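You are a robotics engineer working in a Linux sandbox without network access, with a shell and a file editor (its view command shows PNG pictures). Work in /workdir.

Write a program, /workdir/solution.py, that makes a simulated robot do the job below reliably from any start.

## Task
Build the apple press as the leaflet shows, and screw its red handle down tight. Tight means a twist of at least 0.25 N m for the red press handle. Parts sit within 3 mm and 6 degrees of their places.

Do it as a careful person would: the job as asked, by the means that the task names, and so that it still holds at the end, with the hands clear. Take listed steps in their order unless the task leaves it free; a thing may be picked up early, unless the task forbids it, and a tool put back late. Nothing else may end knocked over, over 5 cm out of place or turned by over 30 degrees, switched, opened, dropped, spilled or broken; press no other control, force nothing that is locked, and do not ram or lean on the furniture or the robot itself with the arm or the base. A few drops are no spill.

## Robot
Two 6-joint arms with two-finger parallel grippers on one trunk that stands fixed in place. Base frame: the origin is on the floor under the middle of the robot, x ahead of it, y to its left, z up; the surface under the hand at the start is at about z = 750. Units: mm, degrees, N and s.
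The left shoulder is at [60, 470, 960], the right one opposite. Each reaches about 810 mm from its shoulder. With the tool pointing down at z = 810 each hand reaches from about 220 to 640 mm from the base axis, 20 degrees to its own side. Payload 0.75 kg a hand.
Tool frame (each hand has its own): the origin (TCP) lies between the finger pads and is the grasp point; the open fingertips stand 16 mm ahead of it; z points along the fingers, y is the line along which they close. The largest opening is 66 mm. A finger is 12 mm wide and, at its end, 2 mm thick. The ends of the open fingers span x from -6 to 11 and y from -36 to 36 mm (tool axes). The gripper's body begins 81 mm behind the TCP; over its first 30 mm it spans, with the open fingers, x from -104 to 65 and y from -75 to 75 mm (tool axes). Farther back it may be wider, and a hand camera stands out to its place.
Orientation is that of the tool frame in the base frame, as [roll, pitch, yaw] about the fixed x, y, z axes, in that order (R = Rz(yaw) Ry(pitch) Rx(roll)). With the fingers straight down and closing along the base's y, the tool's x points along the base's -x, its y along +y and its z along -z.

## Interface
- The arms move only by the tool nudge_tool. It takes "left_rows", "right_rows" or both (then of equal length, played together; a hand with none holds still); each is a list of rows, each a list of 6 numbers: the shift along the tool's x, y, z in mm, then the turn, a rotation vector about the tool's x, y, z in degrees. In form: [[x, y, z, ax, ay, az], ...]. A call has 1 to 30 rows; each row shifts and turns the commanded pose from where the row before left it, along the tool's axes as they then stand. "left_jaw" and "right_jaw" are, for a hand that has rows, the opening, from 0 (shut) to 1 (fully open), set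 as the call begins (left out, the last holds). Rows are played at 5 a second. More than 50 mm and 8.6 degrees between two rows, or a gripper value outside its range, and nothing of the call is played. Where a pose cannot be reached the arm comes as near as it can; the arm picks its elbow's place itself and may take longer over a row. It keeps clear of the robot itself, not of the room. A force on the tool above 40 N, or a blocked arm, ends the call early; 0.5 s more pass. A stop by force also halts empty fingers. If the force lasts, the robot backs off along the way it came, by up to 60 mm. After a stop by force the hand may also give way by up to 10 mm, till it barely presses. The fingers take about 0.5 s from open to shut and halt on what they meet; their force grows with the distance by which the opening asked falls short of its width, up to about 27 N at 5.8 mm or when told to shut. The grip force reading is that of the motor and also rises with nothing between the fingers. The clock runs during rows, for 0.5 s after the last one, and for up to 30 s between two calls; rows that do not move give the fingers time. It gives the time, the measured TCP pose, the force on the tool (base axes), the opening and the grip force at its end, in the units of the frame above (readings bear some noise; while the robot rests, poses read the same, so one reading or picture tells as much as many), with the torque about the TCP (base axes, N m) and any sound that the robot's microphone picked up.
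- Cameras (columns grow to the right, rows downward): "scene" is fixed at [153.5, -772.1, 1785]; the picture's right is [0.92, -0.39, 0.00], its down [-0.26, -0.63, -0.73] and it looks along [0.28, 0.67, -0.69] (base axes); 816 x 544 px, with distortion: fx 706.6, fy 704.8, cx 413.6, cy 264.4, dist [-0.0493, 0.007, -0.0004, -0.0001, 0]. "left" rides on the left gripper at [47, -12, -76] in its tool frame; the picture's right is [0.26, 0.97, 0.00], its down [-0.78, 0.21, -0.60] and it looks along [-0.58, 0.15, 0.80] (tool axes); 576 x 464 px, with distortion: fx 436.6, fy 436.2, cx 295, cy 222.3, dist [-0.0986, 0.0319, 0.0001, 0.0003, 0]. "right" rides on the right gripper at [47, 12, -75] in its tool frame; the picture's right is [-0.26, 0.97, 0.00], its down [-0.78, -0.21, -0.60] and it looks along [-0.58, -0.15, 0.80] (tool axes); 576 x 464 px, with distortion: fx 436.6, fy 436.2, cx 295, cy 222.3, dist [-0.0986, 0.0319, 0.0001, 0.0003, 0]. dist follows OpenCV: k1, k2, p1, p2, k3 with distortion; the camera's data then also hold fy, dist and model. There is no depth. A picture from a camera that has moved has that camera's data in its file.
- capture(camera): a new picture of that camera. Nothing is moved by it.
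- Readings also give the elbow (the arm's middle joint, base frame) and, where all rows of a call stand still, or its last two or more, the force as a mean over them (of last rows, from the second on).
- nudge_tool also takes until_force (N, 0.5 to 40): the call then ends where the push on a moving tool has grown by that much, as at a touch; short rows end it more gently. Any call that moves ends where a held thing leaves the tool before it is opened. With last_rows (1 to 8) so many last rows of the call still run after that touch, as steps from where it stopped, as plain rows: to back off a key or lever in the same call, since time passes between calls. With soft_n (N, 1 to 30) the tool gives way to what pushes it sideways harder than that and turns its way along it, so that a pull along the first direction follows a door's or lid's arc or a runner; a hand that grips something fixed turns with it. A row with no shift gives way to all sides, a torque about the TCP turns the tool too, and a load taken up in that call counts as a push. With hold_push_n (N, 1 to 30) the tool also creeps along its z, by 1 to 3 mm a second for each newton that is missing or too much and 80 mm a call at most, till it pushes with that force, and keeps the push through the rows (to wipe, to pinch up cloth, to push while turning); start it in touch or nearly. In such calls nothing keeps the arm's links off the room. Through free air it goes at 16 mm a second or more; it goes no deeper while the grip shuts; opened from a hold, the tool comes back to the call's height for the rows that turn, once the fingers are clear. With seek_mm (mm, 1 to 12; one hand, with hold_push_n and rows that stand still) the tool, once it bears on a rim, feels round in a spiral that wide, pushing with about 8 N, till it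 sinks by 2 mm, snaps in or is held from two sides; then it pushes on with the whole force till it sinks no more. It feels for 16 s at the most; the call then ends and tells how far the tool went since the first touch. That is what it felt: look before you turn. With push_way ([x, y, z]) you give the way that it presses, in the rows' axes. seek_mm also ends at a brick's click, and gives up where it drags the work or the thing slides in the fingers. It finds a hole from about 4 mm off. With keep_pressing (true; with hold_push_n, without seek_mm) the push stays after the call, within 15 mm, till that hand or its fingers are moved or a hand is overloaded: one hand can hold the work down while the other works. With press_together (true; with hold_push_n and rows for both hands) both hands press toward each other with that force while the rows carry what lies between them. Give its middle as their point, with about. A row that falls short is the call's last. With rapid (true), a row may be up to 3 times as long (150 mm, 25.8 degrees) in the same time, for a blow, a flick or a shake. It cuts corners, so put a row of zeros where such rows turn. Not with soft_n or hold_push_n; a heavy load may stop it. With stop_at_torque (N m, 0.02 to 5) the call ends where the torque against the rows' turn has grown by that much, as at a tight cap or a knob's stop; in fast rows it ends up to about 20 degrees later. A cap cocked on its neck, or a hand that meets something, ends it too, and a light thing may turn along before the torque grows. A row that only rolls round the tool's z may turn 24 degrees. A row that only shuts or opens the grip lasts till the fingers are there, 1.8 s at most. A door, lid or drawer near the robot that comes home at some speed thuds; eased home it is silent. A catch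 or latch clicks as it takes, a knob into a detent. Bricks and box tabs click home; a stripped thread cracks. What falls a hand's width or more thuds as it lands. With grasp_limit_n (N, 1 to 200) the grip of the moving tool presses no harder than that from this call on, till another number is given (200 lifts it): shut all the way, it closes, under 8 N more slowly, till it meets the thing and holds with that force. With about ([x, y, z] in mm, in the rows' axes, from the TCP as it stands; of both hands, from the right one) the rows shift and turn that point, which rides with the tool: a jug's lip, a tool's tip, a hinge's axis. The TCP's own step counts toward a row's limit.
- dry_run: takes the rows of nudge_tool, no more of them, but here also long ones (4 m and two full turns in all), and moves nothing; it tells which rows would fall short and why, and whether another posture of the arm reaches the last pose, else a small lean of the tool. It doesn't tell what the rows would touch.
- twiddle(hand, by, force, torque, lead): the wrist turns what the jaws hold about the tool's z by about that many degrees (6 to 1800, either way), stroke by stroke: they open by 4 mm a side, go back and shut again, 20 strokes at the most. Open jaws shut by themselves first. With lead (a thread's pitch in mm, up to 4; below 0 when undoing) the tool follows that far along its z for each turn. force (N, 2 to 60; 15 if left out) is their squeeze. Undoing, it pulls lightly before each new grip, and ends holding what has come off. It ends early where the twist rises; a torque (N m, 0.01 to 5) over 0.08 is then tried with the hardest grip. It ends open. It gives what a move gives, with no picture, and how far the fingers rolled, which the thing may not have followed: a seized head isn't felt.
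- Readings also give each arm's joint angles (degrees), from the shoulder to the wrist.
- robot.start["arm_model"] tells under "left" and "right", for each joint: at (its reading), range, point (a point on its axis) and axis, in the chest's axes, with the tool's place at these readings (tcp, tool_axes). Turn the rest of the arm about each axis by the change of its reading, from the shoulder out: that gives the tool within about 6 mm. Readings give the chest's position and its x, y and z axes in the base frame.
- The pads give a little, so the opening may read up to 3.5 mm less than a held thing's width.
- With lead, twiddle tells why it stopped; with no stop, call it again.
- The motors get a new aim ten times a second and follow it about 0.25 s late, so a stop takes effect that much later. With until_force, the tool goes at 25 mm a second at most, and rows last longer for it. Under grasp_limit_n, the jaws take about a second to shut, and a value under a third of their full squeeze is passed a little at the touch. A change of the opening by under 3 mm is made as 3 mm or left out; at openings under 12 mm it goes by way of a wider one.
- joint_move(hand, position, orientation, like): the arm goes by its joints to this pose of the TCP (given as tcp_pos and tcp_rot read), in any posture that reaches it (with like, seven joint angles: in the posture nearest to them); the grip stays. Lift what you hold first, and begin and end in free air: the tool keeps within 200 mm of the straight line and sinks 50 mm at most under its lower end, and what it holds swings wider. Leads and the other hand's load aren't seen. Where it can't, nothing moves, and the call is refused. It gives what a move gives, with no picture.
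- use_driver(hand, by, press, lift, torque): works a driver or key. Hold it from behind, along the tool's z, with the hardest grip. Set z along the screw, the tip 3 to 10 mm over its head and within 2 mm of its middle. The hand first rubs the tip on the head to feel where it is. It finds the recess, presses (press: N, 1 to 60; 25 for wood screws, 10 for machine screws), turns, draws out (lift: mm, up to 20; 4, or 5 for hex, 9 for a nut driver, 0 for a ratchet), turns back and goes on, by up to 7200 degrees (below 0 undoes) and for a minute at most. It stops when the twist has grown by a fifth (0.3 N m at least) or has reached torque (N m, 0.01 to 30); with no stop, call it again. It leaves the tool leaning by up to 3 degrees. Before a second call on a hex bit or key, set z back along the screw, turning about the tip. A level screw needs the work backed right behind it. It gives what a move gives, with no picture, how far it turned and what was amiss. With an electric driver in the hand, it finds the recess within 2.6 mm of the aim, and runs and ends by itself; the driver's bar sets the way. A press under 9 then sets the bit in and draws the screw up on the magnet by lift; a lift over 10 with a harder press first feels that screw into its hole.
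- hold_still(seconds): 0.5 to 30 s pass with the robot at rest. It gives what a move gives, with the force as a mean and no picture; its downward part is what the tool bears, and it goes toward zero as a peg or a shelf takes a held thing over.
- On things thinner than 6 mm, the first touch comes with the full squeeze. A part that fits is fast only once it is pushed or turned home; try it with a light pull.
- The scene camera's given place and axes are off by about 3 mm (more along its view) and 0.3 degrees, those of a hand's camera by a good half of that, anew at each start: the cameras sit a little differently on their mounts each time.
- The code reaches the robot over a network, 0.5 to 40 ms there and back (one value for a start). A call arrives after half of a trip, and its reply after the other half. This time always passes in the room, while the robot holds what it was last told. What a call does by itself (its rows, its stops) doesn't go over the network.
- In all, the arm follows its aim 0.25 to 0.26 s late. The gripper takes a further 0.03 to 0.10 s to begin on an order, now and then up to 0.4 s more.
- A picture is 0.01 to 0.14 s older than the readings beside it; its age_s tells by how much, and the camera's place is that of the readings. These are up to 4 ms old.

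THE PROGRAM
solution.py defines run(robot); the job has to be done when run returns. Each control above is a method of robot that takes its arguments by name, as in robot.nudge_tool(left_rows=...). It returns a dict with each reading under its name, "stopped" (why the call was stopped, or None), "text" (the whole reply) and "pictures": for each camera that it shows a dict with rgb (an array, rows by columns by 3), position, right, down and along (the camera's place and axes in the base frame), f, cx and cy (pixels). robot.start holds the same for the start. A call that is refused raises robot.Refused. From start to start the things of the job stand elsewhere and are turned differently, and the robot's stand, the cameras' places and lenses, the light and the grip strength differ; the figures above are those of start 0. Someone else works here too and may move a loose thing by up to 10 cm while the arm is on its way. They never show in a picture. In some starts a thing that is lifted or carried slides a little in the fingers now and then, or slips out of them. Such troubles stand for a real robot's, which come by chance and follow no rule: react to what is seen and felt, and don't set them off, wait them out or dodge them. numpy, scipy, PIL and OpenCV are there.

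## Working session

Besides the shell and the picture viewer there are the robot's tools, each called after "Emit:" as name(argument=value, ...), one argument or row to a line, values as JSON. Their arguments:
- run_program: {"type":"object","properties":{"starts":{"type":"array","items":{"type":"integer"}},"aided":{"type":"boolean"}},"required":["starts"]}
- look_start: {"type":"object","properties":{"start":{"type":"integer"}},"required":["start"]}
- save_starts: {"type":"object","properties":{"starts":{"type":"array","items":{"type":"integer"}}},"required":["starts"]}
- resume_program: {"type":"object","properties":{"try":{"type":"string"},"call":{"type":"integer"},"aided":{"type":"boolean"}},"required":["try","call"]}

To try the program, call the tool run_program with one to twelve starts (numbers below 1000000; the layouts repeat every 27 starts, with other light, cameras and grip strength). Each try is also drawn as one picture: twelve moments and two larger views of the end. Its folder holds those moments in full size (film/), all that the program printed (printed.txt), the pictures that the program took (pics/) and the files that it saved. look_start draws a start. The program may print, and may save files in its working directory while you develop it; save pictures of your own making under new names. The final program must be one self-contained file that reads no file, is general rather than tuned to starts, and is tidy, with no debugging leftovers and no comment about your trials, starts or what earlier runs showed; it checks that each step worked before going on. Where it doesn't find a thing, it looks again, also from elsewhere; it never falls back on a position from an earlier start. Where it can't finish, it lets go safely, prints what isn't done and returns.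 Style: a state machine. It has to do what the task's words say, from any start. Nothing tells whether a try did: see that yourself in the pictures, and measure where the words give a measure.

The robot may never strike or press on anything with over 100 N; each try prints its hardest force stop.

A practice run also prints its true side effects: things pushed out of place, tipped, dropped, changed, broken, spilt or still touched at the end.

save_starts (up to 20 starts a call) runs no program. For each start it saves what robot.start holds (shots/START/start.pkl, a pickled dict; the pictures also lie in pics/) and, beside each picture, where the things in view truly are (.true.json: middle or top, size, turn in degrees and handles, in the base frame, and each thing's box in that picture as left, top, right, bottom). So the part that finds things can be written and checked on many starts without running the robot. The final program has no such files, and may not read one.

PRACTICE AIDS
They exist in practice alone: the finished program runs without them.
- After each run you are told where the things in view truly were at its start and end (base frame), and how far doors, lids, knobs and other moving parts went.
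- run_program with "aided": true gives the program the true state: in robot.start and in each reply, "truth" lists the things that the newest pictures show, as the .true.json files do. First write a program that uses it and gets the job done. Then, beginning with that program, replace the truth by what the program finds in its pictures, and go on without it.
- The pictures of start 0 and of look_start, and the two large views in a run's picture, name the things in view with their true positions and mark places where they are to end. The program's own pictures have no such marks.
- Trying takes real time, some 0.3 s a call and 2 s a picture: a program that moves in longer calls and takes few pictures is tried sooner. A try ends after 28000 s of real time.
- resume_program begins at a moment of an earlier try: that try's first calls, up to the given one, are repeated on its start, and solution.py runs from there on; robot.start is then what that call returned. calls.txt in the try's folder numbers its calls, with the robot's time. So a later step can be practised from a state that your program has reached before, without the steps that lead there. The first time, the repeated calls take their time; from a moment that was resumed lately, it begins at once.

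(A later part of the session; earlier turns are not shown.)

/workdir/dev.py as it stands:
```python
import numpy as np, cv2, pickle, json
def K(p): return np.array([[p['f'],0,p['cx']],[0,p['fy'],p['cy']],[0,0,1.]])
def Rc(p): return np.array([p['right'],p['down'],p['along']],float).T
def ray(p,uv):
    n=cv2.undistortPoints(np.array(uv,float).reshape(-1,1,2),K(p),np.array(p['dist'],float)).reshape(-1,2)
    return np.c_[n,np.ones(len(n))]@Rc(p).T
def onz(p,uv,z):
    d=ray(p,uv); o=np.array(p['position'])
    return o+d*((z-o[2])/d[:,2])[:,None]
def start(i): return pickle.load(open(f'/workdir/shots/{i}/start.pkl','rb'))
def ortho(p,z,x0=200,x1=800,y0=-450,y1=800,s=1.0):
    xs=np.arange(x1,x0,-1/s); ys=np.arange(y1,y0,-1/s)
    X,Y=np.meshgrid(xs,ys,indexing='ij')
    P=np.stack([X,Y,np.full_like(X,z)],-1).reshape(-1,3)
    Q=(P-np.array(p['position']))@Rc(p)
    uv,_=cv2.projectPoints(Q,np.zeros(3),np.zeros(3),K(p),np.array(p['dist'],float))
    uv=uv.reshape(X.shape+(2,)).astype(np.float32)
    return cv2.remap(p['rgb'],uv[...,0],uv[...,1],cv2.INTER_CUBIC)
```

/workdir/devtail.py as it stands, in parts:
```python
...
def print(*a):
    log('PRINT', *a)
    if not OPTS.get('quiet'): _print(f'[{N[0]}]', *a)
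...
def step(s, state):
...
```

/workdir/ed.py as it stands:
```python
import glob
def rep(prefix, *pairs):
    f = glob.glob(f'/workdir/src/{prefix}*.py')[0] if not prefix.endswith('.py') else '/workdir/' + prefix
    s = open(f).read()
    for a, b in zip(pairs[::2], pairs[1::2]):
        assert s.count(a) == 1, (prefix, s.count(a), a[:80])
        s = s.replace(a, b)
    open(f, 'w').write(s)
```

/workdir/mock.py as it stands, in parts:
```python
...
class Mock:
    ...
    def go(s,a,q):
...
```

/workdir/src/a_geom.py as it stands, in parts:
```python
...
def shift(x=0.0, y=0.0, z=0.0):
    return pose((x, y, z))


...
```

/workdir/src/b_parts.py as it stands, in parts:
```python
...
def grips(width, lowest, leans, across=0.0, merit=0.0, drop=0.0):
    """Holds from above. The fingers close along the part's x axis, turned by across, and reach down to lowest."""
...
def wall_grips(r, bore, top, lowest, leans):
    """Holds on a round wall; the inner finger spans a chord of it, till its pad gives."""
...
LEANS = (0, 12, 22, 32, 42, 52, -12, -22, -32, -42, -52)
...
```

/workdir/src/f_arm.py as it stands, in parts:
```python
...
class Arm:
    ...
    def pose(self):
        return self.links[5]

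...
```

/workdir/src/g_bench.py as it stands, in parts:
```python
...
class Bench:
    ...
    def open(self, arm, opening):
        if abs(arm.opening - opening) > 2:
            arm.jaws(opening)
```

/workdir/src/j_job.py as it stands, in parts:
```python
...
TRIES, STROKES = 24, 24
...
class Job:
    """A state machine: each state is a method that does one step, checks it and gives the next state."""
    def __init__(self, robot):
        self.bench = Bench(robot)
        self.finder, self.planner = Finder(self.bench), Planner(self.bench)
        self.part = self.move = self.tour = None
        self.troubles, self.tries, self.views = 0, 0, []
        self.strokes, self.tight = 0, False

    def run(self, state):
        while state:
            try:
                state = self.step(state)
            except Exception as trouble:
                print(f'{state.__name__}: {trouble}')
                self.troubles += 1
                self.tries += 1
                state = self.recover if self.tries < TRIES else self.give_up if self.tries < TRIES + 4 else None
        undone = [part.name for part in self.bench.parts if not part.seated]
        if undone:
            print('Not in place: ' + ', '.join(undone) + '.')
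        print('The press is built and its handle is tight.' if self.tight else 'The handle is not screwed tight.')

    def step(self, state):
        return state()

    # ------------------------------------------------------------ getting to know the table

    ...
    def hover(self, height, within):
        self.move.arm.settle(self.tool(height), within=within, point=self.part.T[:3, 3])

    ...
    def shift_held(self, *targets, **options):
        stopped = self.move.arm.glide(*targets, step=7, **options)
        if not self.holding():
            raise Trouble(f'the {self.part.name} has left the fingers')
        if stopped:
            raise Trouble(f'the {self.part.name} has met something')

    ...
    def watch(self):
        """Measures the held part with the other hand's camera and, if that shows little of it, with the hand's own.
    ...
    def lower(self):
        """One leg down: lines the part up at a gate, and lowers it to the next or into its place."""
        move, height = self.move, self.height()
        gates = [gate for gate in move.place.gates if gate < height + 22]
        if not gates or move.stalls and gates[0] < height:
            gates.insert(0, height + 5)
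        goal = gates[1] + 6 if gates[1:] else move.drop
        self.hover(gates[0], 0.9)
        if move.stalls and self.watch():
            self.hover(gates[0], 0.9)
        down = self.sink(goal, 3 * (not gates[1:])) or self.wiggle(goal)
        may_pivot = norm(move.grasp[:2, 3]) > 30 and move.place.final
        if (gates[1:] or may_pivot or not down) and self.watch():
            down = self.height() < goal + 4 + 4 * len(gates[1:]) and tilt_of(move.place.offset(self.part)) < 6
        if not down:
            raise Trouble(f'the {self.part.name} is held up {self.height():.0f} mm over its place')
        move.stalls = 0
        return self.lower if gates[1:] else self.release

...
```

```bash
cd /workdir; cat src/b_parts.py; ls runs | tail -30
```

```text
# ---------------------------------------------------------------- the kit (z = 0 under each part)

TABLE, MAT = 750.0, 12.0
SPINDLE, COLLAR = 170.6, 62.3
SLOTS = [turn('z', 30 * k) @ shift(52.0) for k in range(12)]
HOLES = [shift(55 * i - 27.5, 45 * j - 112.5) for j in range(6) for i in range(2)]
RACK, HOOP, BAR = 18.0, 19.3, 23.2
HOOP_OVER = shift(z=HOOP) @ turn('x', 180)
SEATS = {'pan': 30.0, 'floor': 34.0, 'stave': 34.0, 'hoop': 107.5, 'piston': 64.0, 'washer': 146.0,
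         'handle': 166.0}
SCREWED, PITCH = 156.0, 1.75


def mat_shape():
    low, high = rectangle(340, 846, -MAT), rectangle(340, 846, 0)
    return Shape(12).solid(low, high).loop(high)


def stand_shape():
    foot, top = rectangle(162, 162, 0.8, 25.2), rectangle(155.7, 155.7, 11.2, 22.7)
    low, high = rectangle(18.2, 18.2, 30), rectangle(18.2, 18.2, 57.3)
    shape = Shape().solid(foot, top).loop(foot).loop(top).drum(66.3, 11.2, 30, 58.3)
    shape.solid(low, high, rectangle(11, 11, COLLAR)).loop(low).loop(high).sides(low, high)
    return shape.rod(5.8, COLLAR, 5.8, SPINDLE - 2.2).rod(5.8, SPINDLE - 2.2, 3.85, SPINDLE).rim(3.85, SPINDLE)


def rack_shape():
    top = rectangle(84.2, 269.2, RACK, 12.2)
    shape = Shape().solid(rectangle(84.2, 269.2, 0, 12.2), top).loop(top)
    for hole in HOLES:
        shape.loop(apply(hole, rectangle(11.5, 23.6, RACK)))
    return shape


def stave_shape(shape=None, T=np.eye(4)):
    foot, low, high, top = (apply(T, rectangle(*r)) for r in ((4.6, 16.6, 0), (8, 20, 2.2), (8, 20, 87.8), (4.6, 16.6, 90)))
    return (shape or Shape(3)).solid(foot, low, high, top).loop(foot).loop(low).loop(high).loop(top).sides(low, high)


def full_rack_shape():
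    shape = rack_shape()
    for hole in HOLES:
        stave_shape(shape, hole)
    return shape


def pan_shape():
    shape = Shape().ring(80, 76.3, 3.6, 20).solid(circle(80, 0), circle(80, 3.6)).loop(rectangle(18.6, 18.6, 3.6))
    lower = np.abs(np.hypot(*shape.points[:, :2].T) - 80) < 0.1
    shape.points[lower & (shape.points[:, 2] < 4), 2] = 0
    for y in (-11.2, -9.7, 9.7, 11.2):
        shape.line((80, y, 19), (107.5, y, 19))
    return shape.solid(box(79, 107.5, -11.2, 11.2, 4, 19))


def floor_shape():
    shape = Shape(3).drum(65.7, 0, 16).drum(17.4, 16, 30).loop(rectangle(18.6, 18.6, 30))
    for slot in SLOTS:
        shape.loop(apply(slot, rectangle(10.65, 22.7, 16)))
    return shape


def handle_shape():
    dome = [circle(14.45 * np.cos(a * RAD), 28.2 + 3.5 * np.sin(a * RAD)) for a in (-30, 0, 30, 55, 75)]
    ends = [rectangle(w, w, way * x, w / 2 - 2) for way in (1, -1) for w, x in ((12, 46), (9.7, 48.8), (4.8, 50))]
    bar = apply(shift(z=BAR) @ turn('y', 90), np.vstack(ends))
    return Shape(2.5).rim(14.4, 0).rod(14.4, 0, 14.4, 28.2).blob(*dome).blob(bar)


# A way to hold a part: the tool's pose in the part's frame, the width between the fingers,
# how good it is, and how high over its place the part has to be let go.
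Hold = namedtuple('Hold', 'T width merit drop')


def grips(width, lowest, leans, across=0.0, merit=0.0, drop=0.0):
    """Holds from above. The fingers close along the part's x axis, turned by across, and reach down to lowest."""
    found = []
    for lean, roll in itertools.product(leans, (0, 180)):
        T = turn('z', across + 90) @ turn('y', 180 + lean) @ turn('z', roll) @ shift(-2.5, 0, -8)
        tips = apply(T, [[-6, 0, 16], [11, 0, 16]])
        found.append(Hold(shift(z=lowest - tips[:, 2].min()) @ T, width, merit - 0.03 * abs(lean), drop))
    return found


def wall_grips(r, bore, top, lowest, leans):
    """Holds on a round wall; the inner finger spans a chord of it, till its pad gives."""
    found = []
    flanks = np.linspace([[-5, 0, 16], [10, 0, 16]], [[-9, 0, -48], [24, 0, -48]], 64).reshape(-1, 3)
    for hold in grips(r - bore, lowest, leans):
        inside = apply(hold.T, flanks)
        ends = np.percentile(inside[inside[:, 2] < top, 1], (0, 100))
        chord = np.sqrt(bore ** 2 - (np.ptp(ends) / 2) ** 2)
        found.append(hold._replace(T=shift((r + chord) / 2, -ends.mean()) @ hold.T, width=round(r - (2 * bore + chord) / 3)))
    return found


def lying_grips(width, depth, across):
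    """Holds on a stave that lies on its side; the finger tips stop just short of the side on which it lies."""
    found = []
    for z, lean, roll in itertools.product((78, 64, 45), (42, 50, 58, 74, 90), (0, 180)):
        T = turn('y', 180 + lean) @ turn('z', roll)
        tips = apply(T, [[-6, 0, 16], [11, 0, 16]])
        T = turn('z', across + 90) @ shift(1.2 - depth / 2 - tips[:, 0].min(), 0, z - tips[:, 2].mean()) @ T
        found.append(Hold(T, width, 0.0, 0.0))
    return found


def hoop_grips(leans, frames=(np.eye(4),)):
    return [hold._replace(T=F @ hold.T) for F in frames for hold in wall_grips(61.8, 43.2, HOOP, 3, leans)]


def bar_grips():
    """Holds on one end of the handle's bar, from all round it."""
    return [Hold(shift(33, 0, BAR) @ turn('x', side) @ turn('y', 180 + lean) @ turn('z', roll) @ shift(-2.5, 0, -10),
                 12, -0.03 * abs(lean), 0.0)
            for side, lean, roll in itertools.product(range(0, 360, 45), (0, 25, -25), (0, 180))]


def laid(shape, T):
    """The pose in which a shape, turned by T, lies on z = 0 with its middle over the origin."""
    return shift(*-apply(T, shape.middle * UP)[:2], -apply(T, shape.corners)[:, 2].min()) @ T


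class Kind:
    """A kind of part: its shape, its colour at some points inside it, and how it can be held.

    spare holds are for a part that lies awkwardly; toppled are the turns in which it can lie without standing.
    """

    def __init__(self, shape, colour, core, period, kg=0.0, holds=(), sides=15, spare=(), toppled=()):
        self.shape, self.colour, self.core = shape, colour, np.array(core, float)
        self.period, self.kg, self.holds, self.sides = period, kg, holds, sides
        self.spare, self.toppled = list(spare), [laid(shape, T) for T in toppled]
        eyes = np.array([[900.0, 0, 50], [0, 900, 50], [0, 1, 900]])
        self.skin = spread_out(np.vstack([shape.corners] + [shape.outline(eye)[0] for eye in eyes]), 110)
        self.gyration = np.sqrt(self.skin.var(axis=0).sum() - self.skin.var(axis=0))

    def resembles(self, other):
        low, high = np.maximum(self.colour, other.colour)[::2], np.minimum(self.colour, other.colour)[1::2]
        return (high - low).min() > 0.05


# Colours are ranges of log(red / green) and log(green / blue).
MAT_HUE = np.array([-0.155, -0.12])
GREY, BLUE, GREEN = (-0.1, 0.09, -0.09, 0.1), (-0.7, -0.08, -0.6, -0.06), (-1.2, -0.1, 0.05, 1.0)
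WOOD, BRASS, RED = (0.09, 0.6, 0.12, 0.9), (0.0, 0.55, 0.42, 3.0), (0.5, 3.0, -0.4, 0.45)
LEANS = (0, 12, 22, 32, 42, 52, -12, -22, -32, -42, -52)
ROUND = 0

KINDS = {
    'mat': Kind(mat_shape(), BLUE, [(x, y, 0) for x in (-155, 0, 155) for y in np.linspace(-408, 408, 9)], 180),
    'stand': Kind(stand_shape(), GREEN, np.vstack([circle(40, 27, 8), rectangle(120, 120, 9)]), 90),
    'rack': Kind(rack_shape(), BLUE, [], 180),
    'full rack': Kind(full_rack_shape(), WOOD, [apply(T, (0, 0, z)) for T in HOLES for z in (45, 75)], 180),
    'pan': Kind(pan_shape(), GREY, np.vstack([circle(30, 4, 6), circle(60, 4, 10)]), 360, 0.15,
                wall_grips(80, 76.3, 20, 6, LEANS + (62, -62))),
    'floor': Kind(floor_shape(), GREY, np.vstack([circle(30, 16, 6), circle(60, 12, 10)]), 90, 0.15,
                  grips(34.8, 17.5, (46, 52, 58, -46, -52, -58))),
    'stave': Kind(stave_shape(), WOOD, [(0, y, z) for y in (-5, 5) for z in range(5, 90, 10)], 180, 0.01,
                  grips(8, 68, LEANS) + grips(20, 77.5, LEANS, across=90, merit=-2.5, drop=10), 180,
                  lying_grips(20, 8, 90) + lying_grips(8, 20, 0) + lying_grips(8, 12, 0),
                  [turn('y', 90), turn('y', 90) @ turn('z', 90)]),
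    'hoop': Kind(Shape().ring(61.8, 43.2, 0, HOOP), GREY, circle(52.5, 19, 16), ROUND, 0.15, hoop_grips(LEANS + (62, -62)), 15,
                 hoop_grips((54, 64, -54, -64), (np.eye(4), HOOP_OVER)), [turn('y', 90)]),
    'piston': Kind(Shape(3).solid(circle(40.3, 0), circle(42, 1.7)).drum(42, 1.7, 8).drum(12.75, 8, 82).rim(6.35, 82), GREEN,
                   np.vstack([circle(30, 8, 8), [(0, 0, z) for z in (30, 50, 70)]]), ROUND, 0.19,
                   grips(25.7, 60, LEANS + (62, -62)), 15, grips(25.7, 52, (62, 72, 90, 110)), [turn('y', 111.6)]),
    'washer': Kind(Shape(2).drum(16, 0, 10).rim(7.4, 10), BRASS, circle(11.5, 8, 8), ROUND, 0.04,
                   grips(32, 1.5, LEANS, drop=13), toppled=[turn('y', 90)]),
    'handle': Kind(handle_shape(), RED, [(x, 0, 23) for x in (-42, -30, -18, 0, 18, 30, 42)] + [(0, 0, 10)], 180, 0.04,
                   grips(28.8, 6, LEANS, across=90), 180, bar_grips(), [turn('y', 90) @ turn('z', 90), turn('y', 175)]),
}
END_FOR_END = {'stave': [shift(z=90) @ turn('x', 180)], 'washer': [shift(z=10) @ turn('x', 180)]}
025_start85
025_start86
025_start87
025_start88
025_start89
025_start90
026_start79
027_start79
028_start100
028_start101
028_start102
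028_start91
028_start92
028_start93
028_start94
028_start95
028_start96
028_start97
028_start98
028_start99
029_start102
029_start91
029_start92
029_start93
029_start94
029_start95
029_start97
029_start99
m15
m2
```

```bash
cd /workdir; cat > e1.py <<'EOF'
from ed import rep
rep('b_', '''def wall_grips(r, bore, top, lowest, leans):''', '''def wall_grips(r, bore, top, lowest, leans, drop=0.0):''',
    '''    for hold in grips(r - bore, lowest, leans):''', '''    for hold in grips(r - bore, lowest, leans, drop=drop):''',
    '''wall_grips(80, 76.3, 20, 6, LEANS + (62, -62))),''', '''wall_grips(80, 76.3, 20, 6, LEANS + (62, -62), drop=25)),''',
    '''# how good it is, and how high over its place the part has to be let go.''',
    '''# how good it is, and how high over its place the part has to be let go: where the fingers find
# no room lower down, or where a part that is held by its rim would wedge on the collar.''')
rep('j_', '''        self.hover(gates[0], 0.9)
        if move.stalls and self.watch():
            self.hover(gates[0], 0.9)
''', '''        if move.stalls:
            self.shift_held(shift(z=gates[0] - height) @ move.arm.pose(), free=False)
            self.watch()
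        self.hover(gates[0], 0.9)
''')
EOF
PYTHONPATH=/workdir python3 e1.py; cat mk.sh; cat devtail.py | head -120
```

```text
#!/bin/bash
# mk.sh "ARGS1" "ARGS2" ... : mock runs, two at a time, short output
printf '%s\n' "$@" | OMP_NUM_THREADS=1 OPENBLAS_NUM_THREADS=1 xargs -P2 -I{} sh -c 'timeout 270 python3 -u /workdir/mock.py {} 2>&1 | grep -v "^ *[\^~]*$" | awk "!s[\$0]++" | cut -c1-120 | head -24'
# ======== development tail: logging, overlays, checkpoints
import pickle, os, time, traceback
np.set_printoptions(suppress=True, precision=2, linewidth=170)
LOGF = None
N = [0]
OVER = {}
def log(*a):
    LOGF.write(f'[{N[0]}] ' + ' '.join(str(x) for x in a) + '\n'); LOGF.flush()
_print = print
def print(*a):
    log('PRINT', *a)
    if not OPTS.get('quiet'): _print(f'[{N[0]}]', *a)
class Proxy:
    def __init__(s, r, start): s.r = r; s.start = start; s.Refused = r.Refused; s.last = start; s.truth = None
    def __getattr__(s, k):
        def f(**a):
            N[0] += 1
            try: rep = getattr(s.r, k)(**a)
            except s.Refused as e:
                N[0] -= 1; log('REFUSED', k, e); raise
            if k == 'capture':
                rep['pictures'][a['camera']]['n'] = N[0]
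                if rep.get('truth'): s.truth = rep['truth']
            else:
                s.last = rep
                extra = {x: v for x, v in rep.items() if not x.startswith(('left_', 'right_', 'chest')) and x not in ('t', 'text', 'stopped', 'pictures', 'truth') and 'joints allow' not in x and 'stop' not in x}
                if rep['stopped'] or extra: log('REPLY', k, rep['stopped'], extra)
            return rep
        return f
_pinit = Picture.__init__
def pinit(s, data):
    _pinit(s, data); s.n = data.get('n', 0)
Picture.__init__ = pinit
def overlay(picture, camera, fit):
    key = f'{picture.n:04d}_{camera.name}'
    if key not in OVER:
        OVER.clear(); OVER[key] = []
    c = fit.contour
    if len(c) and fit.count:
        OVER[key].append(np.c_[c.pixels, fit.weight].astype(np.float32))
        pickle.dump(OVER[key], open(f'ov_{key}.pkl', 'wb'))
_measure = Bench.measure
def measure(s, picture, camera, thing, *a, **k):
    sd = np.sqrt(np.diag(s.prior(camera, thing)[2]))
    fit = _measure(s, picture, camera, thing, *a, **k)
    overlay(picture, camera, fit)
    if fit.count: log(f'  see {camera.name[0]} {thing.name} n{fit.count} s{fit.score:.2f} u{fit.surprise:.0f} d{norm(fit.T[:3,3]):.0f}', 'OK' if fit.good else 'BAD', 'off', fit.off.round(1), 'sd', sd.round(1))
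    else: log(f'  see {camera.name[0]} {thing.name} nothing')
    return fit
Bench.measure = measure
_adopt = Bench.adopt
def adopt(s, picture, camera, thing, fit):
    _adopt(s, picture, camera, thing, fit); overlay(picture, camera, fit); W = thing.pose()
    log(f'  found {camera.name[0]} {thing.name} n{fit.count} s{fit.score:.2f}', W[:3, 3].round(1), f'yaw {yaw_of(W):.1f} tilt {tilt_of(W):.1f}')
Bench.adopt = adopt
_glide = Arm.glide
def glide(s, *t, **k):
    r = _glide(s, *t, **k); d = twist(inv(t[-1]) @ s.pose()); R = t[-1][:3, :3]
    log(f'  glide {s.side[0]} miss', (R @ d[:3]).round(1), (R @ d[3:]).round(1), f"push{k['push']}" if k.get('push') else '', 'F', np.round(s.robot.last[s.side + '_wrist_force']).astype(int), f'w{s.opening}')
    return r
Arm.glide = glide
_swing = Arm.leg
def swing(s, q, *a):
    r = _swing(s, q, *a); log(f'  swing {s.side[0]}', q.round(0), 'miss', (s.q - q).round(1), f'w{s.opening}'); return r
Arm.leg = swing
_follow = Arm.follow
DROPS = {}
def follow(s, path):
    name = s.held.name; DROPS[name] = DROPS.get(name, 0) + 1; T = tool_at(s.side, path)[:, :3, 3]
    log(f'  follow {s.side[0]} {name} n{len(path)} from', s.pose()[:3, 3].round(0), 'to', T[-1].round(0), f'zmax {T[:,2].max():.0f} xmin {T[:,0].min():.0f}')
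    rng = DROPS.setdefault('rng', np.random.default_rng(int(abs(s.robot.start['left_tcp_pos'][0] * 1000)) + int(OPTS.get('seed', 0))))
    odds = dict(x.split(':') for x in OPTS.get('drop', 'x:0').split(','))
    if len(path) > 3 and rng.random() < float(odds.get(name, 0)) and DROPS.get('did' + name, 0) < (3 if name == 'stave' else 1):
        DROPS['did' + name] = DROPS.get('did' + name, 0) + 1; k = int(rng.random() ** 1.5 * (len(path) - 2)) + 1
        s.anchor(); orders, _ = s.orders(path); s.play(orders[:k]); s.anchor(); log('  FORCED DROP', name, s.held.pose()[:3, 3].round(0))
        s.play(orders[k:k + 2], **{s.side + '_jaw': min(1, (s.opening + 12) / WIDEST)}); raise Trouble('forced drop')
    _follow(s, path)
Arm.follow = follow
_lane = Bench.lane
def lane(s, arm, goal):
    r = _lane(s, arm, goal)
    if r is None: log('  NO LANE')
    return r
Bench.lane = lane
_track = Bench.track
def track(s, picture, camera, thing, *a, **k):
    T = thing.T; fit = _track(s, picture, camera, thing, *a, **k); d = twist(inv(T) @ thing.T)
    if norm(d[:3]) > 4 or norm(d[3:5]) > 5: log('  shifted', thing.name, d.round(1))
    return fit
Bench.track = track
_roll = Arm.roll
def roll(s, F, a, c, **k):
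    r = _roll(s, F, a, c, **k); log(f'  roll {a:.0f} {c:.0f} twist {r:.2f}'); return r
Arm.roll = roll
_jaws = Arm.jaws
def jaws(s, o):
    _jaws(s, o); log(f'  jaws {s.side[0]} {o:.1f} -> {s.opening}')
Arm.jaws = jaws
def nodes(b): return b.belief.nodes
def save(job, state):
    b = job.bench; ns = nodes(b)
    ref = lambda x: None if x is None else ns.index(x)
    d = dict(P=b.belief.P, state=state.__name__, n=N[0], casts=b.casts, last={k: v for k, v in b.robot.last.items() if k != 'pictures'},
             job={k: v for k, v in vars(job).items() if isinstance(v, (int, float, str, dict)) or k in ('views',)}, nodes=[], part=ref(job.part))
    for x in ns:
        if isinstance(x, Arm): d['nodes'].append(dict(errors=x.errors, read=x.read, order=x.order, lagv=vars(x.lag), strained=x.strained))
        else: d['nodes'].append(dict(parent=ref(x.parent), T=x.T, seated=x.seated, near=x.near))
    pickle.dump(d, open(f'cp_{N[0]:04d}.pkl', 'wb'))
def load(job, d):
    b = job.bench; ns = nodes(b); b.belief.P = d['P']; b.casts = d['casts']; vars(job).update(d['job'])
    for x, v in zip(ns, d['nodes']):
        vars(x).update(v)
        if 'lagv' in v: vars(x.lag).update(v['lagv'])
        if not isinstance(x, Arm): x.parent = None if v['parent'] is None else ns[v['parent']]
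    if d.get('part'): job.part = ns[d['part']]
    b.take(d['last']); b.robot.last = d['last']
class Done(BaseException): pass
def step(s, state):
    b = s.bench; name = state.__name__
    if name in ('choose', 'search', 'inspect') and (name == 'choose' or s.tries) and not any(a.held for a in b.arms): save(s, state)
```

```bash
cd /workdir; cat src/g_bench.py src/z_run.py
```

```text
# ---------------------------------------------------------------- the bench: looking and keeping clear

PARTS = ['pan', 'floor'] + ['stave'] * 12 + ['hoop', 'piston', 'washer', 'handle']
PARKS = [np.array([waist, -64, 156, 0, 38, 0.0]) for waist in (0, -65, 65)]
PLATFORM = Shape().solid(box(-400, 208, -620, 620, 600, 838))
for x, y, _ in SHOULDERS.values():
    PLATFORM.solid(circle(78, 800, 8) + (x, y, 0), circle(78, 925, 8) + (x, y, 0))
TABLE_TOP = Shape().solid(box(200, 1100, -900, 900, -200, 0))
LEAFLET = Shape().solid(box(190, 500, -600, 130, -MAT, 0), box(290, 500, -600, 130, 280, 281))
NEXT_TABLE = Shape().solid(box(-210, 600, 580, 1100, -MAT, 95))
MARGIN, TABLE_EDGE = 20.0, -200.0
IN_SLOT, PUSHED = (0.4, 0.4, 0.4, 1.0, 0.8, 1.2), (7.0, 7.0, 0.0, 0.0, 0.0, 3.5)


class Bench:
    """The arms, cameras and things, as far as they are known."""

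    def __init__(self, robot):
        self.robot, self.belief, self.rng = robot, Belief(), np.random.default_rng(0)
        self.arms = [Arm(side, robot, self.belief, self.take) for side in ('left', 'right')]
        self.left, self.right = self.arms
        self.lenses = {name: Picture(data) for name, data in robot.start['pictures'].items()}
        self.casts = {name: np.zeros(2) for name in self.lenses}
        self.scene = Thing(self.belief, 'scene')
        self.scene.put(None, self.lenses['scene'].told, (3, 3, 5, 0.3, 0.3, 0.3))
        self.top, self.mat, self.stand, self.rack = (Thing(self.belief, name) for name in ('top', 'mat', 'stand', 'rack'))
        self.top.put(None, shift(z=TABLE + MAT), (0, 0, 3, 0.05, 0.05, 0))
        self.parts = [Thing(self.belief, name) for name in PARTS]
        self.pan, self.floor, *self.staves, self.hoop, self.piston, self.washer, self.handle = self.parts

    def take(self, reply):
        for arm in self.arms:
            arm.take(reply)

    def other(self, arm):
        return self.right if arm is self.left else self.left

    def things(self, but=()):
        return [thing for thing in [self.mat, self.stand, self.rack] + self.parts
                if thing.T is not None and thing not in but]

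    def vacant(self, parent, but=None):
        """The holes of the rack, or the slots of the floor, in which no stave stands."""
        feet = [stave.pose()[:3, 3] for stave in self.staves if stave.parent is parent and stave is not but]
        return [T for T in (HOLES if parent is self.rack else SLOTS)
                if all(norm(foot - (parent.pose() @ T)[:3, 3]) > 10 for foot in feet)]

    # ------------------------------------------------------------ looking

    def shoot(self, camera):
        """A picture, its colours balanced by the mat or, before that is found, by its brightest parts."""
        self.take(self.robot.hold_still(seconds=0.5))
        picture = Picture(self.robot.capture(camera=camera.name)['pictures'][camera.name])
        hues = picture.hues()
        if self.mat.T is None:
            light = picture.smooth.sum(axis=2)
            self.casts[camera.name] = np.median(hues[light >= np.percentile(light, 85)], axis=0)
        else:
            casts = hues.reshape(-1, 2)[::7] - MAT_HUE
            casts = casts[norm(casts - self.casts[camera.name], axis=1) < 0.1]
            if len(casts) > hues.size / 14 * 0.15:
                self.casts[camera.name] = np.median(casts, axis=0)
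        picture.cast = self.casts[camera.name]
        return picture

    def covers(self, view, but=(), bodies=None):
        """What may hide a thing, in the frame of a camera (view: room to camera)."""
        if bodies is None:
            bodies = self.left.bodies() + self.right.bodies()
        found = [(thing.kind.shape, view @ thing.pose(), 0.6) for thing in self.things(but)]
        for shape, T in bodies:
            if shape.distance(inv(view @ T)[None, :3, 3])[0] > 4:
                found.append((shape, view @ T, 1.2))
        return found

    @staticmethod
    def faults(thing, T):
        """The spread of even the best fit of a thing at the pose T in a camera; a thin thing shows its distance poorly."""
        middle, thin = apply(T, thing.kind.shape.middle), thing.name == 'stave'
        sight = pose(middle) @ small(np.r_[0, 0, 0, np.cross(UP, unit(middle)) / RAD])
        depth, tilt = (10.0, 1.5) if thin else (2.0, 0.25)
        root = adjoint(inv(T) @ sight) * np.r_[np.array([0.5, 0.5, depth]) * max(0.25, norm(middle) / 1000), tilt, tilt, 0.1]
        return root @ root.T + np.diag([0, 0, 0, 0, 0, 9.0 * thin])

    def prior(self, camera, thing):
        """A thing's pose in a camera, its sensitivity and its spread."""
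        T, H = self.belief.relative(thing, camera)
        return T, H, H @ self.belief.P @ H.T + self.faults(thing, T)

    def fit(self, picture, camera, thing):
        T, _, prior = self.prior(camera, thing)
        return search(picture, thing.kind.shape, T, prior, self.covers(inv(camera.pose()), [thing]), self.rng)

    def measure(self, picture, camera, thing, least=0.55, fewest=16):
        """Fits a thing where it is believed to be, and learns from a good fit."""
        fit = self.fit(picture, camera, thing)
        fit.good = fit.count >= fewest and fit.score >= least and fit.surprise < 40
        if fit.good:
            self.belief.learn(*self.prior(camera, thing)[1:], fit)
        return fit

    def track(self, picture, camera, thing, spread, frame=np.eye(4), fewest=16, bearer=None):
        """Measures a thing that may have shifted by this spread, alone or with its bearer.

        The shift is believed only if the thing fits clearly better so.
        """
        T, _, prior = self.prior(camera, thing)
        root, others = adjoint(frame) * spread, self.covers(inv(camera.pose()), [thing])
        near, far = (search(picture, thing.kind.shape, T, P, others, self.rng) for P in (prior, prior + root @ root.T))
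        far.good = far.count >= 36 and far.score > max(0.66, near.score + 0.07 * (near.count > 0 and near.surprise < 25))
        if not far.good:
            return self.measure(picture, camera, thing, fewest=fewest)
        (bearer or thing).loosen(spread, frame)
        self.adopt(picture, camera, thing, far)
        return far

    def adopt(self, picture, camera, thing, found):
        """Learns from a thing that a fit has found."""
        T, H, prior = self.prior(camera, thing)
        fit = Fit(picture, thing.kind.shape, T, prior, self.covers(inv(camera.pose()), [thing]), found.T, (1.5, 1, 1))
        if fit.count:
            self.belief.learn(H, prior, fit)

    def look(self, camera):
        """Takes a picture and sets the camera's pose right by the fixed things in it."""
        picture = self.shoot(camera)
        for mark in [part for part in (self.pan, self.floor) if part.seated] + [self.rack, self.stand]:
            if mark.T is not None and len(self.contour(picture, camera.pose(), mark)) > 70:
                fit = self.measure(picture, camera, mark, 0.62)
                if fit.score > 0.7 and not fit.good and camera.parent:
                    camera.parent.doubt()
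                    self.measure(picture, camera, mark, 0.7)
                elif fit.score < 0.5:
                    self.track(picture, camera, mark, PUSHED, bearer=self.rack if mark is self.rack else self.stand)
        return picture

    def contour(self, lens, eye, thing, W=None, bodies=None):
        view = inv(eye)
        return Contour(lens, thing.kind.shape, view @ (thing.pose() if W is None else W),
                       self.covers(view, [thing], bodies))

    # ------------------------------------------------------------ keeping clear

    def obstacles(self, but=()):
        found = [(PLATFORM, np.eye(4))] + [(thing.kind.shape, shift(z=-1.5 * (thing is self.mat)) @ thing.pose())
                                           for thing in self.things(but)]
        if self.mat.T is None:
            return found + [(TABLE_TOP, shift(x=100, z=TABLE + MAT + SPINDLE))]
        mat = self.mat.pose()
        return found + [(TABLE_TOP, shift(z=mat[2, 3] - MAT - 1.5)), (LEAFLET, mat), (NEXT_TABLE, mat)]

    @staticmethod
    def gaps(points, radii, obstacles, most=30.0):
        """For each row of balls, the least distance to the obstacles, up to most."""
        least = np.full(len(points), most)
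        lows, highs = points - (radii + most)[:, None], points + (radii + most)[:, None]
        for shape, T in obstacles:
            corners = apply(T, shape.corners)
            low, high = corners.min(axis=0), corners.max(axis=0)
            rows = np.flatnonzero(((highs.max(axis=1) > low) & (lows.min(axis=1) < high)).all(axis=1))
            i, j = np.nonzero(((highs[rows] > low) & (lows[rows] < high)).all(axis=2))
            for first in range(0, len(i), 20000):
                a, b = rows[i[first:first + 20000]], j[first:first + 20000]
                np.minimum.at(least, a, shape.distance(apply(inv(T), points[a, b])) - radii[b])
        return least

    def clearance(self, arm, q, obstacles, opening=None, held=None, most=30.0):
        """The least distance of the arm, and of what it holds, from the obstacles at each posture."""
        links, half = frames(arm.side, q), (arm.opening if opening is None else opening) / 2
        skin = [points + (0, sign * half, 0) for sign, points in FINGER_SKINS.items()]
        if held is not None:
            skin.append(apply(held.T, held.kind.skin))
        sets = [(5, np.pad(np.vstack(skin), ((0, 0), (0, 1))))] + [(k, np.array(b, float)) for k, b in BALLS.items()]
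        points = np.concatenate([apply(links[:, k], balls[:, :3]) for k, balls in sets], axis=1)
        return self.gaps(points.astype(np.float32), np.concatenate([b[:, 3] for _, b in sets]), obstacles, most)

    def way_out(self, part, lift):
        """The least shift sideways after which a part can be lifted clear of the pan."""
        ways = np.vstack([np.zeros(3)] + [circle(r, 4, 12) for r in (12, 24, 36, 48)])
        if not self.pan.seated or part.pose()[2, 3] > self.pan.pose()[2, 3]:
            return ways[0]
        path = np.concatenate([ways[:, None] * [[0.5], [1]], ways[:, None] + np.arange(6, lift + 1, 6)[:, None] * UP], axis=1)
        skin = apply(part.pose(), part.kind.skin)
        others = [(thing.kind.shape, thing.pose()) for thing in self.things([part, self.mat, self.rack])]
        gaps = self.gaps((path[:, :, None] + skin).reshape(-1, len(skin), 3), np.zeros(len(skin)), others, 3)
        gaps = gaps.reshape(len(ways), -1).min(axis=1)
        return ways[0 if gaps[0] > 0 else gaps.argmax()]

    def route(self, arm, goal, margin, direct):
        """Postures to go through, straight by the joints from each to the next; None if there are none."""
        obstacles = self.obstacles([arm.held]) + self.other(arm).bodies()

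        def room(q):
            return self.clearance(arm, q, obstacles, held=arm.held)

        def passable(a, b):
            sweep = np.abs(b - a) @ np.array([750, 750, 520, 240, 240, 140]) * RAD
            q = np.linspace(a, b, int(sweep / 24) + 3)
            p, gaps = tool_at(arm.side, q)[:, :3, 3], room(q)
            need = np.minimum(gaps[0] - 2 + 0.2 * norm(p - p[0], axis=1), gaps[-1] - 2 + 0.2 * norm(p - p[-1], axis=1))
            bulge = norm(p - np.linspace(p[0], p[-1], len(p)), axis=1).max()
            return (gaps >= np.minimum(need, margin)).all() and bulge < 170 and p[:, 2].min() > p[[0, -1], 2].min() - 35

        nodes, verdicts = [arm.q, goal], {} if direct else {(0, 1): False}
        for attempt in range(8):
            while True:
                steps = np.array(nodes)[:, None] - np.array(nodes)
                cost = norm(steps * [1.5, 1.5, 1.2, 0.4, 0.5, 0.25], axis=2) + 15
                for (a, b), verdict in verdicts.items():
                    cost[a, b] = cost[b, a] = cost[a, b] * (0.8 if verdict else 0)
                before, chain = dijkstra(cost, indices=0, return_predecessors=True)[1], [1]
                if before[1] < 0 or len(verdicts) > 40 * (attempt + 1):
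                    break
                while chain[0] != 0:
                    chain.insert(0, before[chain[0]])
                for edge in (tuple(sorted(pair)) for pair in zip(chain, chain[1:])):
                    if edge not in verdicts:
                        verdicts[edge] = passable(nodes[edge[0]], nodes[edge[1]])
                    if not verdicts[edge]:
                        break
                else:
                    return [nodes[k] for k in chain[1:]]
            nodes += [q for q in self.detours(arm, goal, attempt) if arm.slack(q) > 0 and room(q[None])[0] > margin]
        return None

    def detours(self, arm, goal, attempt):
        """Postures that a route may go by: above and behind its ends, and drawn back between them."""
        for end in (arm.q, goal):
            T = tool_at(arm.side, end)
            if attempt == 0:
                ways = [shift(z=70) @ T, shift(z=150) @ T @ shift(z=-30), T @ shift(z=-70)]
            else:
                ways = [pose(self.rng.normal(0, 50, 3) + 80 * UP) @ T @ shift(z=-40) for _ in range(3)]
            yield from (joints_like(arm.side, way, end) for way in ways)
            yield end - [0, 16, 0, 0, 0, 0] + self.rng.normal(0, 3, 6) * min(attempt, 3)
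        for share in (0, 0.5, 1):
            q = arm.q + share * (goal - arm.q) + self.rng.normal(0, 8, 6) * min(attempt, 3)
            yield q + np.r_[0, (np.array([-30, 105]) - q[1:3]) * self.rng.uniform(0.4, 1), 0, 0, 0]

    def lane(self, arm, goal):
        """Postures that carry a held part to a goal, low and away from the table's edge; None if there are none."""
        if goal[4] * arm.q[4] < 0:
            return None
        part, mat = arm.held, self.mat.pose()
        middle = apply(part.T, part.kind.shape.middle)
        a, b = apply(arm.pose(), middle), apply(tool_at(arm.side, goal), middle)
        stations = np.linspace(0, 1, int(max(norm((b - a)[:2]) / 22, np.abs(goal - arm.q).max() / 12)) + 2)
        levels = np.union1d([a[2], b[2]], np.arange(min(a[2], b[2]), max(a[2], b[2]) + 130, 22))
        grid = np.meshgrid(stations, np.arange(-88, 89, 22), levels, indexing='ij')
        along, aside, z = (axis.reshape(-1, 1) for axis in grid)
        points = np.c_[(a + along * (b - a) + aside * unit(np.cross(UP, b - a)))[:, :2], z]
        first, last = (np.argmin(norm(points - end, axis=1) + np.abs(along[:, 0] - s)) for s, end in enumerate((a, b)))
        like = arm.q + along * (goal - arm.q)
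        tools = tool_at(arm.side, like)
        tools[:, :3, 3] = points - tools[:, :3, :3] @ middle
        q = joints_like(arm.side, tools, like)
        room, gaps = arm.slack(q), np.full(len(q), -99.0)
        able = room >= min(2, room[first], room[last])
        gaps[able] = self.clearance(arm, q[able], self.obstacles([part]) + self.other(arm).bodies(), held=part, most=26)
        needs = [gaps[end] - 2 + 0.25 * norm((points - points[end])[:, :2], axis=1) for end in (first, last)]
        able &= gaps >= np.minimum(np.min(needs, axis=0), 12)
        risk = (1 + (points[:, 2] - mat[2, 3]) / 80 + np.maximum(0, 1 - (points[:, 0] - mat[0, 3] - TABLE_EDGE) / 110) * 6
                + 3 * ((26 - gaps) / 12) ** 2 + 4 * np.maximum(0, arm.strain(q, part) - arm.TOO_HEAVY))
        i, j = cKDTree(np.argwhere(np.ones(grid[0].shape))).query_pairs(1, p=np.inf, output_type='ndarray').T
        joined = able[i] & able[j] & (np.abs(q[i] - q[j]).max(axis=1) < 30)
        i, j = i[joined], j[joined]
        costs = csr_matrix(((norm(points[i] - points[j], axis=1) + 6) * (risk[i] + risk[j]), (i, j)), (len(q), len(q)))
        before, chain = dijkstra(costs, False, last, True)[1], [first]
        while before[chain[-1]] >= 0:
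            chain.append(before[chain[-1]])
        return q[chain[1:]] if chain[-1] == last else None

    def travel(self, arm, goal, ahead=()):
        """Takes an arm through free air to a posture. The other arm, if empty, makes way, also for the postures ahead."""
        other = self.other(arm)
        if self.clearance(arm, np.array([goal, *ahead]), other.bodies(), WIDEST, arm.held).min() < MARGIN + 5 and not other.held:
            self.park(other)
        if np.abs(goal - arm.q).max() < 0.5:
            return
        for attempt in range(2 * bool(arm.held)):
            lane = self.lane(arm, goal)
            if lane is not None:
                return arm.follow(lane)
            self.park(other)
        for attempt, margin in enumerate(MARGIN * np.array([1, 1, 0.7, 0.45])):
            route = self.route(arm, goal, margin, not attempt)
            if route is None and not self.parked(other) and not other.held:
                self.park(other)
                route = self.route(arm, goal, margin, True)
            try:
                for q in route or ():
                    arm.swing(q)
            except self.robot.Refused:
                continue
            if route:
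                return
        raise Trouble(f'no free way for the {arm.side} arm')

    def parked(self, arm):
        return arm.q[1] < -50

    def park(self, arm, rank=None):
        """Folds an arm up; with rank 0, 1, ... the way that leaves the scene camera its best, next best, ... view."""
        def hidden(q):
            spots = np.stack(np.meshgrid(np.arange(260, 720, 30), np.arange(-380, 720, 30), [TABLE]), -1).reshape(-1, 3)
            eye = self.scene.T[:3, 3]
            return np.any([shape.hides(apply(inv(T), eye), apply(inv(T), spots), 5) for shape, T in arm.bodies(q)], 0).sum()

        if rank is not None:
            self.travel(arm, sorted(PARKS, key=hidden)[rank])
        elif not self.parked(arm):
            goal = np.r_[np.clip(arm.q[0], -30, 30), -55, 145, arm.q[3:]]
            if self.clearance(arm, goal[None], self.obstacles([arm.held]), held=arm.held)[0] < 28 or abs(goal[4]) > 70:
                goal = PARKS[0]
            self.travel(arm, goal)

    # ------------------------------------------------------------ where to look from

    def outlooks(self, arm, point, distances, downs, avoid=()):
        """Free postures in which a hand's camera faces a point, and what it costs to go to each."""
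        around, down, roll = (a.ravel() + self.rng.uniform(-4, 4) for a in np.meshgrid(
            np.arange(0, 360, 15.0), downs, np.arange(0, 360, 30.0)))
        aims = pose(point) @ turn('z', around) @ turn('y', 90 + down) @ turn('z', roll)
        tools = np.concatenate([aims @ shift(z=-d) @ turn('x', 2.0) @ inv(arm.camera.T) for d in distances])
        q = np.concatenate([joints_for(arm.side, tools, flip) for flip in (False, True)])
        q = self.rng.permutation(q[(arm.slack(q) > 4) & (np.abs(q[:, 3]) < 120)])[:260]
        q = q[self.clearance(arm, q, self.obstacles() + list(avoid), WIDEST) > MARGIN + 6] if len(q) else q
        strain = np.maximum(0, arm.strain(q) - arm.HEAVY)
        return q, norm((q - arm.q) * [1, 1, 1, 0.5, 0.5, 0.3], axis=1) ** 0.5 / 40 + 0.8 * strain

    def viewpoint(self, arm, cases, distances, avoid=(), unlike=()):
        """The posture from which a hand's camera tells most.

        cases are (thing, its pose, the other arm's bodies then); avoid are more bodies to keep
        clear of; unlike are earlier postures to differ from.
        """
        middle = np.mean([apply(W, thing.kind.shape.middle) for thing, W, _ in cases], axis=0)
        avoid = list(avoid) + [body for _, _, bodies in cases for body in bodies]
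        q, costs = self.outlooks(arm, middle, distances, (22, 36, 50, 64, 78), avoid)
        if not len(q):
            return None
        if self.clearance(arm, arm.q[None], self.obstacles() + avoid, WIDEST)[0] > MARGIN + 6:
            q, costs = np.vstack([arm.q, q]), np.r_[0, costs]
        for earlier in unlike:
            costs += 2.5 * np.exp(-(norm(q[:, 3:] - earlier[3:], axis=1) / 90) ** 2)
            costs += 1.5 * np.exp(-(norm(tool_at(arm.side, q)[:, :3, 3] - tool_at(arm.side, earlier)[:3, 3], axis=1) / 110) ** 2)
        known = {thing: inv(self.belief.P[np.ix_(thing.rows, thing.rows)] * (thing.parent in self.arms) + np.eye(6) * 2)
                 for thing, _, _ in cases}
        order = np.argsort(costs + 0.4 * self.rng.random(len(q)) * (costs > 0))[:45]
        for k in order:
            eye, fingers = tool_at(arm.side, q[k]) @ arm.camera.T, arm.bodies(q[k], WIDEST)[:2]
            for thing, W, bodies in cases:
                across = self.contour(self.lenses[arm.side], eye, thing, W, fingers + bodies).across
                information = across.T @ across / Fit.NOISE ** 2 / max(1.0, len(across) / 60)
                information = information @ inv(np.eye(6) + self.faults(thing, inv(eye) @ W) @ information)
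                spread = np.diag(inv(information * (len(across) > 20) + known[thing]))
                costs[k] += np.log(spread @ [1, 1, 0.5, 0.4, 0.4, 0.4 * (thing.kind.period != ROUND)] + 0.15) / len(cases)
                costs[k] -= 0.4 * np.log(len(across) + 10) / len(cases)
        return q[order[costs[order].argmin()]]

    def view(self, arm, thing, distances, unlike=()):
        """Takes a hand's camera to a good view of a thing; False if it has none."""
        q = self.viewpoint(arm, [(thing, thing.pose(), [])], distances, unlike=unlike)
        if q is not None:
            self.visit(arm, q)
        return q is not None

    def nearer(self, point):
        return min(self.arms, key=lambda arm: norm(point - SHOULDERS[arm.side]))

    def overlook(self, point, distances=(280, 340)):
        """Takes the nearer hand's camera steeply over a point, and gives it; None if it cannot get there."""
        arm = self.nearer(point)
        q, costs = self.outlooks(arm, point, distances, (56, 68, 80))
        if not len(q):
            return None
        if norm((self.other(arm).pose()[:3, 3] - point)[:2]) < 200:
            self.park(self.other(arm))
        self.visit(arm, q[(costs + 0.3 * self.rng.random(len(q))).argmin()])
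        return arm.camera

    def visit(self, arm, q, opening=WIDEST, ahead=()):
        """Takes an empty hand to a posture; its jaws close before the way and open after it."""
        self.open(arm, min(opening, arm.opening))
        self.travel(arm, q, ahead)
        self.open(arm, opening)

    def open(self, arm, opening):
        if abs(arm.opening - opening) > 2:
            arm.jaws(opening)


def run(robot):
    job = Job(robot)
    job.run(job.survey)
```

```bash
cd /workdir; sed -n 118,200p devtail.py; cat build.py; grep -n "step\|troubles" mock.py | head
```

```text
def step(s, state):
    b = s.bench; name = state.__name__
    if name in ('choose', 'search', 'inspect') and (name == 'choose' or s.tries) and not any(a.held for a in b.arms): save(s, state)
    seated = sum(p.seated for p in b.parts)
    if name == 'choose' and seated >= int(OPTS.get('stop', 99)) or name == OPTS.get('until') or s.troubles > int(OPTS.get('troubles', 999)) or N[0] > int(OPTS.get('calls', 1500)): raise Done
    if name == 'withdraw' and 'lenient' in OPTS and s.part and not s.part.seated and s.part.name not in ('pan', 'floor'): print('SKIP', s.part.name); s.part.seated = True; return s.choose
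    t = time.process_time(); log(f'== {name} seated {seated} t {b.robot.last["t"]}')
    try: nxt = state()
    except (Trouble, b.robot.Refused): raise
    except Exception: log('BUG', traceback.format_exc()); _print('BUG', traceback.format_exc()[-500:]); raise
    if name == 'redirect': log(f'  onward final {s.move.place.final} rest {tilt_of(s.move.place.rest):.0f} to', s.move.place.pose()[:3,3].round(0))
    if name == 'plan' and nxt == s.approach:
        m = s.move; log(f'  move {m.arm.side} {m.part.name} at {m.part.pose()[:3,3].round(0)} w{m.width} lean {180-tilt_of(m.grasp):.0f} merit {m.merit:.1f} final {m.place.final} rest {tilt_of(m.place.rest):.0f} to {m.place.pose()[:3,3].round(0)}', m.pick_posture.round(0), m.place_posture.round(0))
    if name == 'stroke': T = inv(b.stand.pose()) @ b.handle.pose(); log(f'  handle z {T[2,3]:.1f} yaw {yaw_of(T):.0f}')
    if name == 'lower': log(f'  height {s.height():.1f}')
    if name == 'check' and s.move: log('  placed', twist(s.move.place.offset(s.move.part)).round(1))
    if name == 'calibrate':
        for a in b.arms: log(a.side, a.errors[0], np.sqrt(np.diag(b.belief.P)[a.rows[:6]]), twist(inv(MOUNTS[a.side]) @ a.camera.T))
    if time.process_time() - t > 5: log(f'  cpu {time.process_time() - t:.0f}')
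    return nxt
Job.step = step
def run(robot):
    global LOGF
    LOGF = open('log.txt', 'w'); t0 = time.time()
    if 'resume' in OPTS:
        folder, n = OPTS['resume'].split(':'); N[0] = int(n)
        start = pickle.load(open(f'/workdir/runs/{folder}/start.pkl', 'rb'))
    else: start = robot.start
    pickle.dump(start, open('start.pkl', 'wb'))
    job = Job(Proxy(robot, start)); state = job.survey
    if 'resume' in OPTS:
        d = pickle.load(open(f'/workdir/runs/{folder}/cp_{int(n):04d}.pkl', 'rb')); load(job, d); state = getattr(job, d['state'])
    try:
        if 'hook' in OPTS:
            g = dict(globals(), job=job, b=job.bench, robot=job.bench.robot); exec(open('/workdir/' + OPTS['hook']).read(), g)
        else: job.run(state)
    except Done: pass
    except Exception: _print(traceback.format_exc()[-1500:])
    _print('seated', sum(p.seated for p in job.bench.parts), 'troubles', job.troubles, 'real', round(time.time() - t0), 'cpu', round(time.process_time()))
    LOGF.close()
"""python3 build.py [dev [KEY=VALUE ...]]: joins src/*.py into solution.py"""
import glob,sys
s=''.join(open(f).read() for f in sorted(glob.glob('/workdir/src/*.py')))
if len(sys.argv)>1:
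    opts=dict(a.split('=',1) for a in sys.argv[2:])
    s+=f'\n\nOPTS = {opts!r}\n'+open('/workdir/devtail.py').read()
open('/workdir/solution.py','w').write(s)
compile(s,'solution.py','exec'); print(len(s.splitlines()),'lines')
```

```bash
cd /workdir; cat > e1.py <<'EOF'
from ed import rep
rep('j_', '''        self.troubles, self.tries, self.views = 0, 0, []
''', '''        self.tries, self.views = 0, []
''', '''state = self.step(state)''', '''state = state()''', '''                self.troubles += 1
''', '', '''    def step(self, state):
        return state()

''', '')
s = open('devtail.py').read()
s = s.replace('''Job.step = step
''', '''Job.step = step
Job.troubles = 0
_jrun = Job.run
def jrun(s, state):
    while state:
        try: state = s.step(state)
        except Exception as trouble:
            print(f'{state.__name__}: {trouble}'); s.troubles += 1; s.tries += 1
            state = s.recover if s.tries < TRIES else s.give_up if s.tries < TRIES + 4 else None
    _jrun(s, None)
Job.run = jrun
''')
open('devtail.py', 'w').write(s)
EOF
PYTHONPATH=/workdir python3 e1.py; python3 build.py; ./mk.sh "3 stop=3" "5 skip=14 stop=17"
```

```text
2537 lines
mock 3 {'stop': '3'}
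seated 3 troubles 0 real 72 cpu 73
mock 5 {'skip': '14', 'stop': '17'}
seated 17 troubles 0 real 78 cpu 77
```

```bash
cd /workdir; python3 build.py dev troubles=30 quiet=1 calls=1400
```

```text
2707 lines
```

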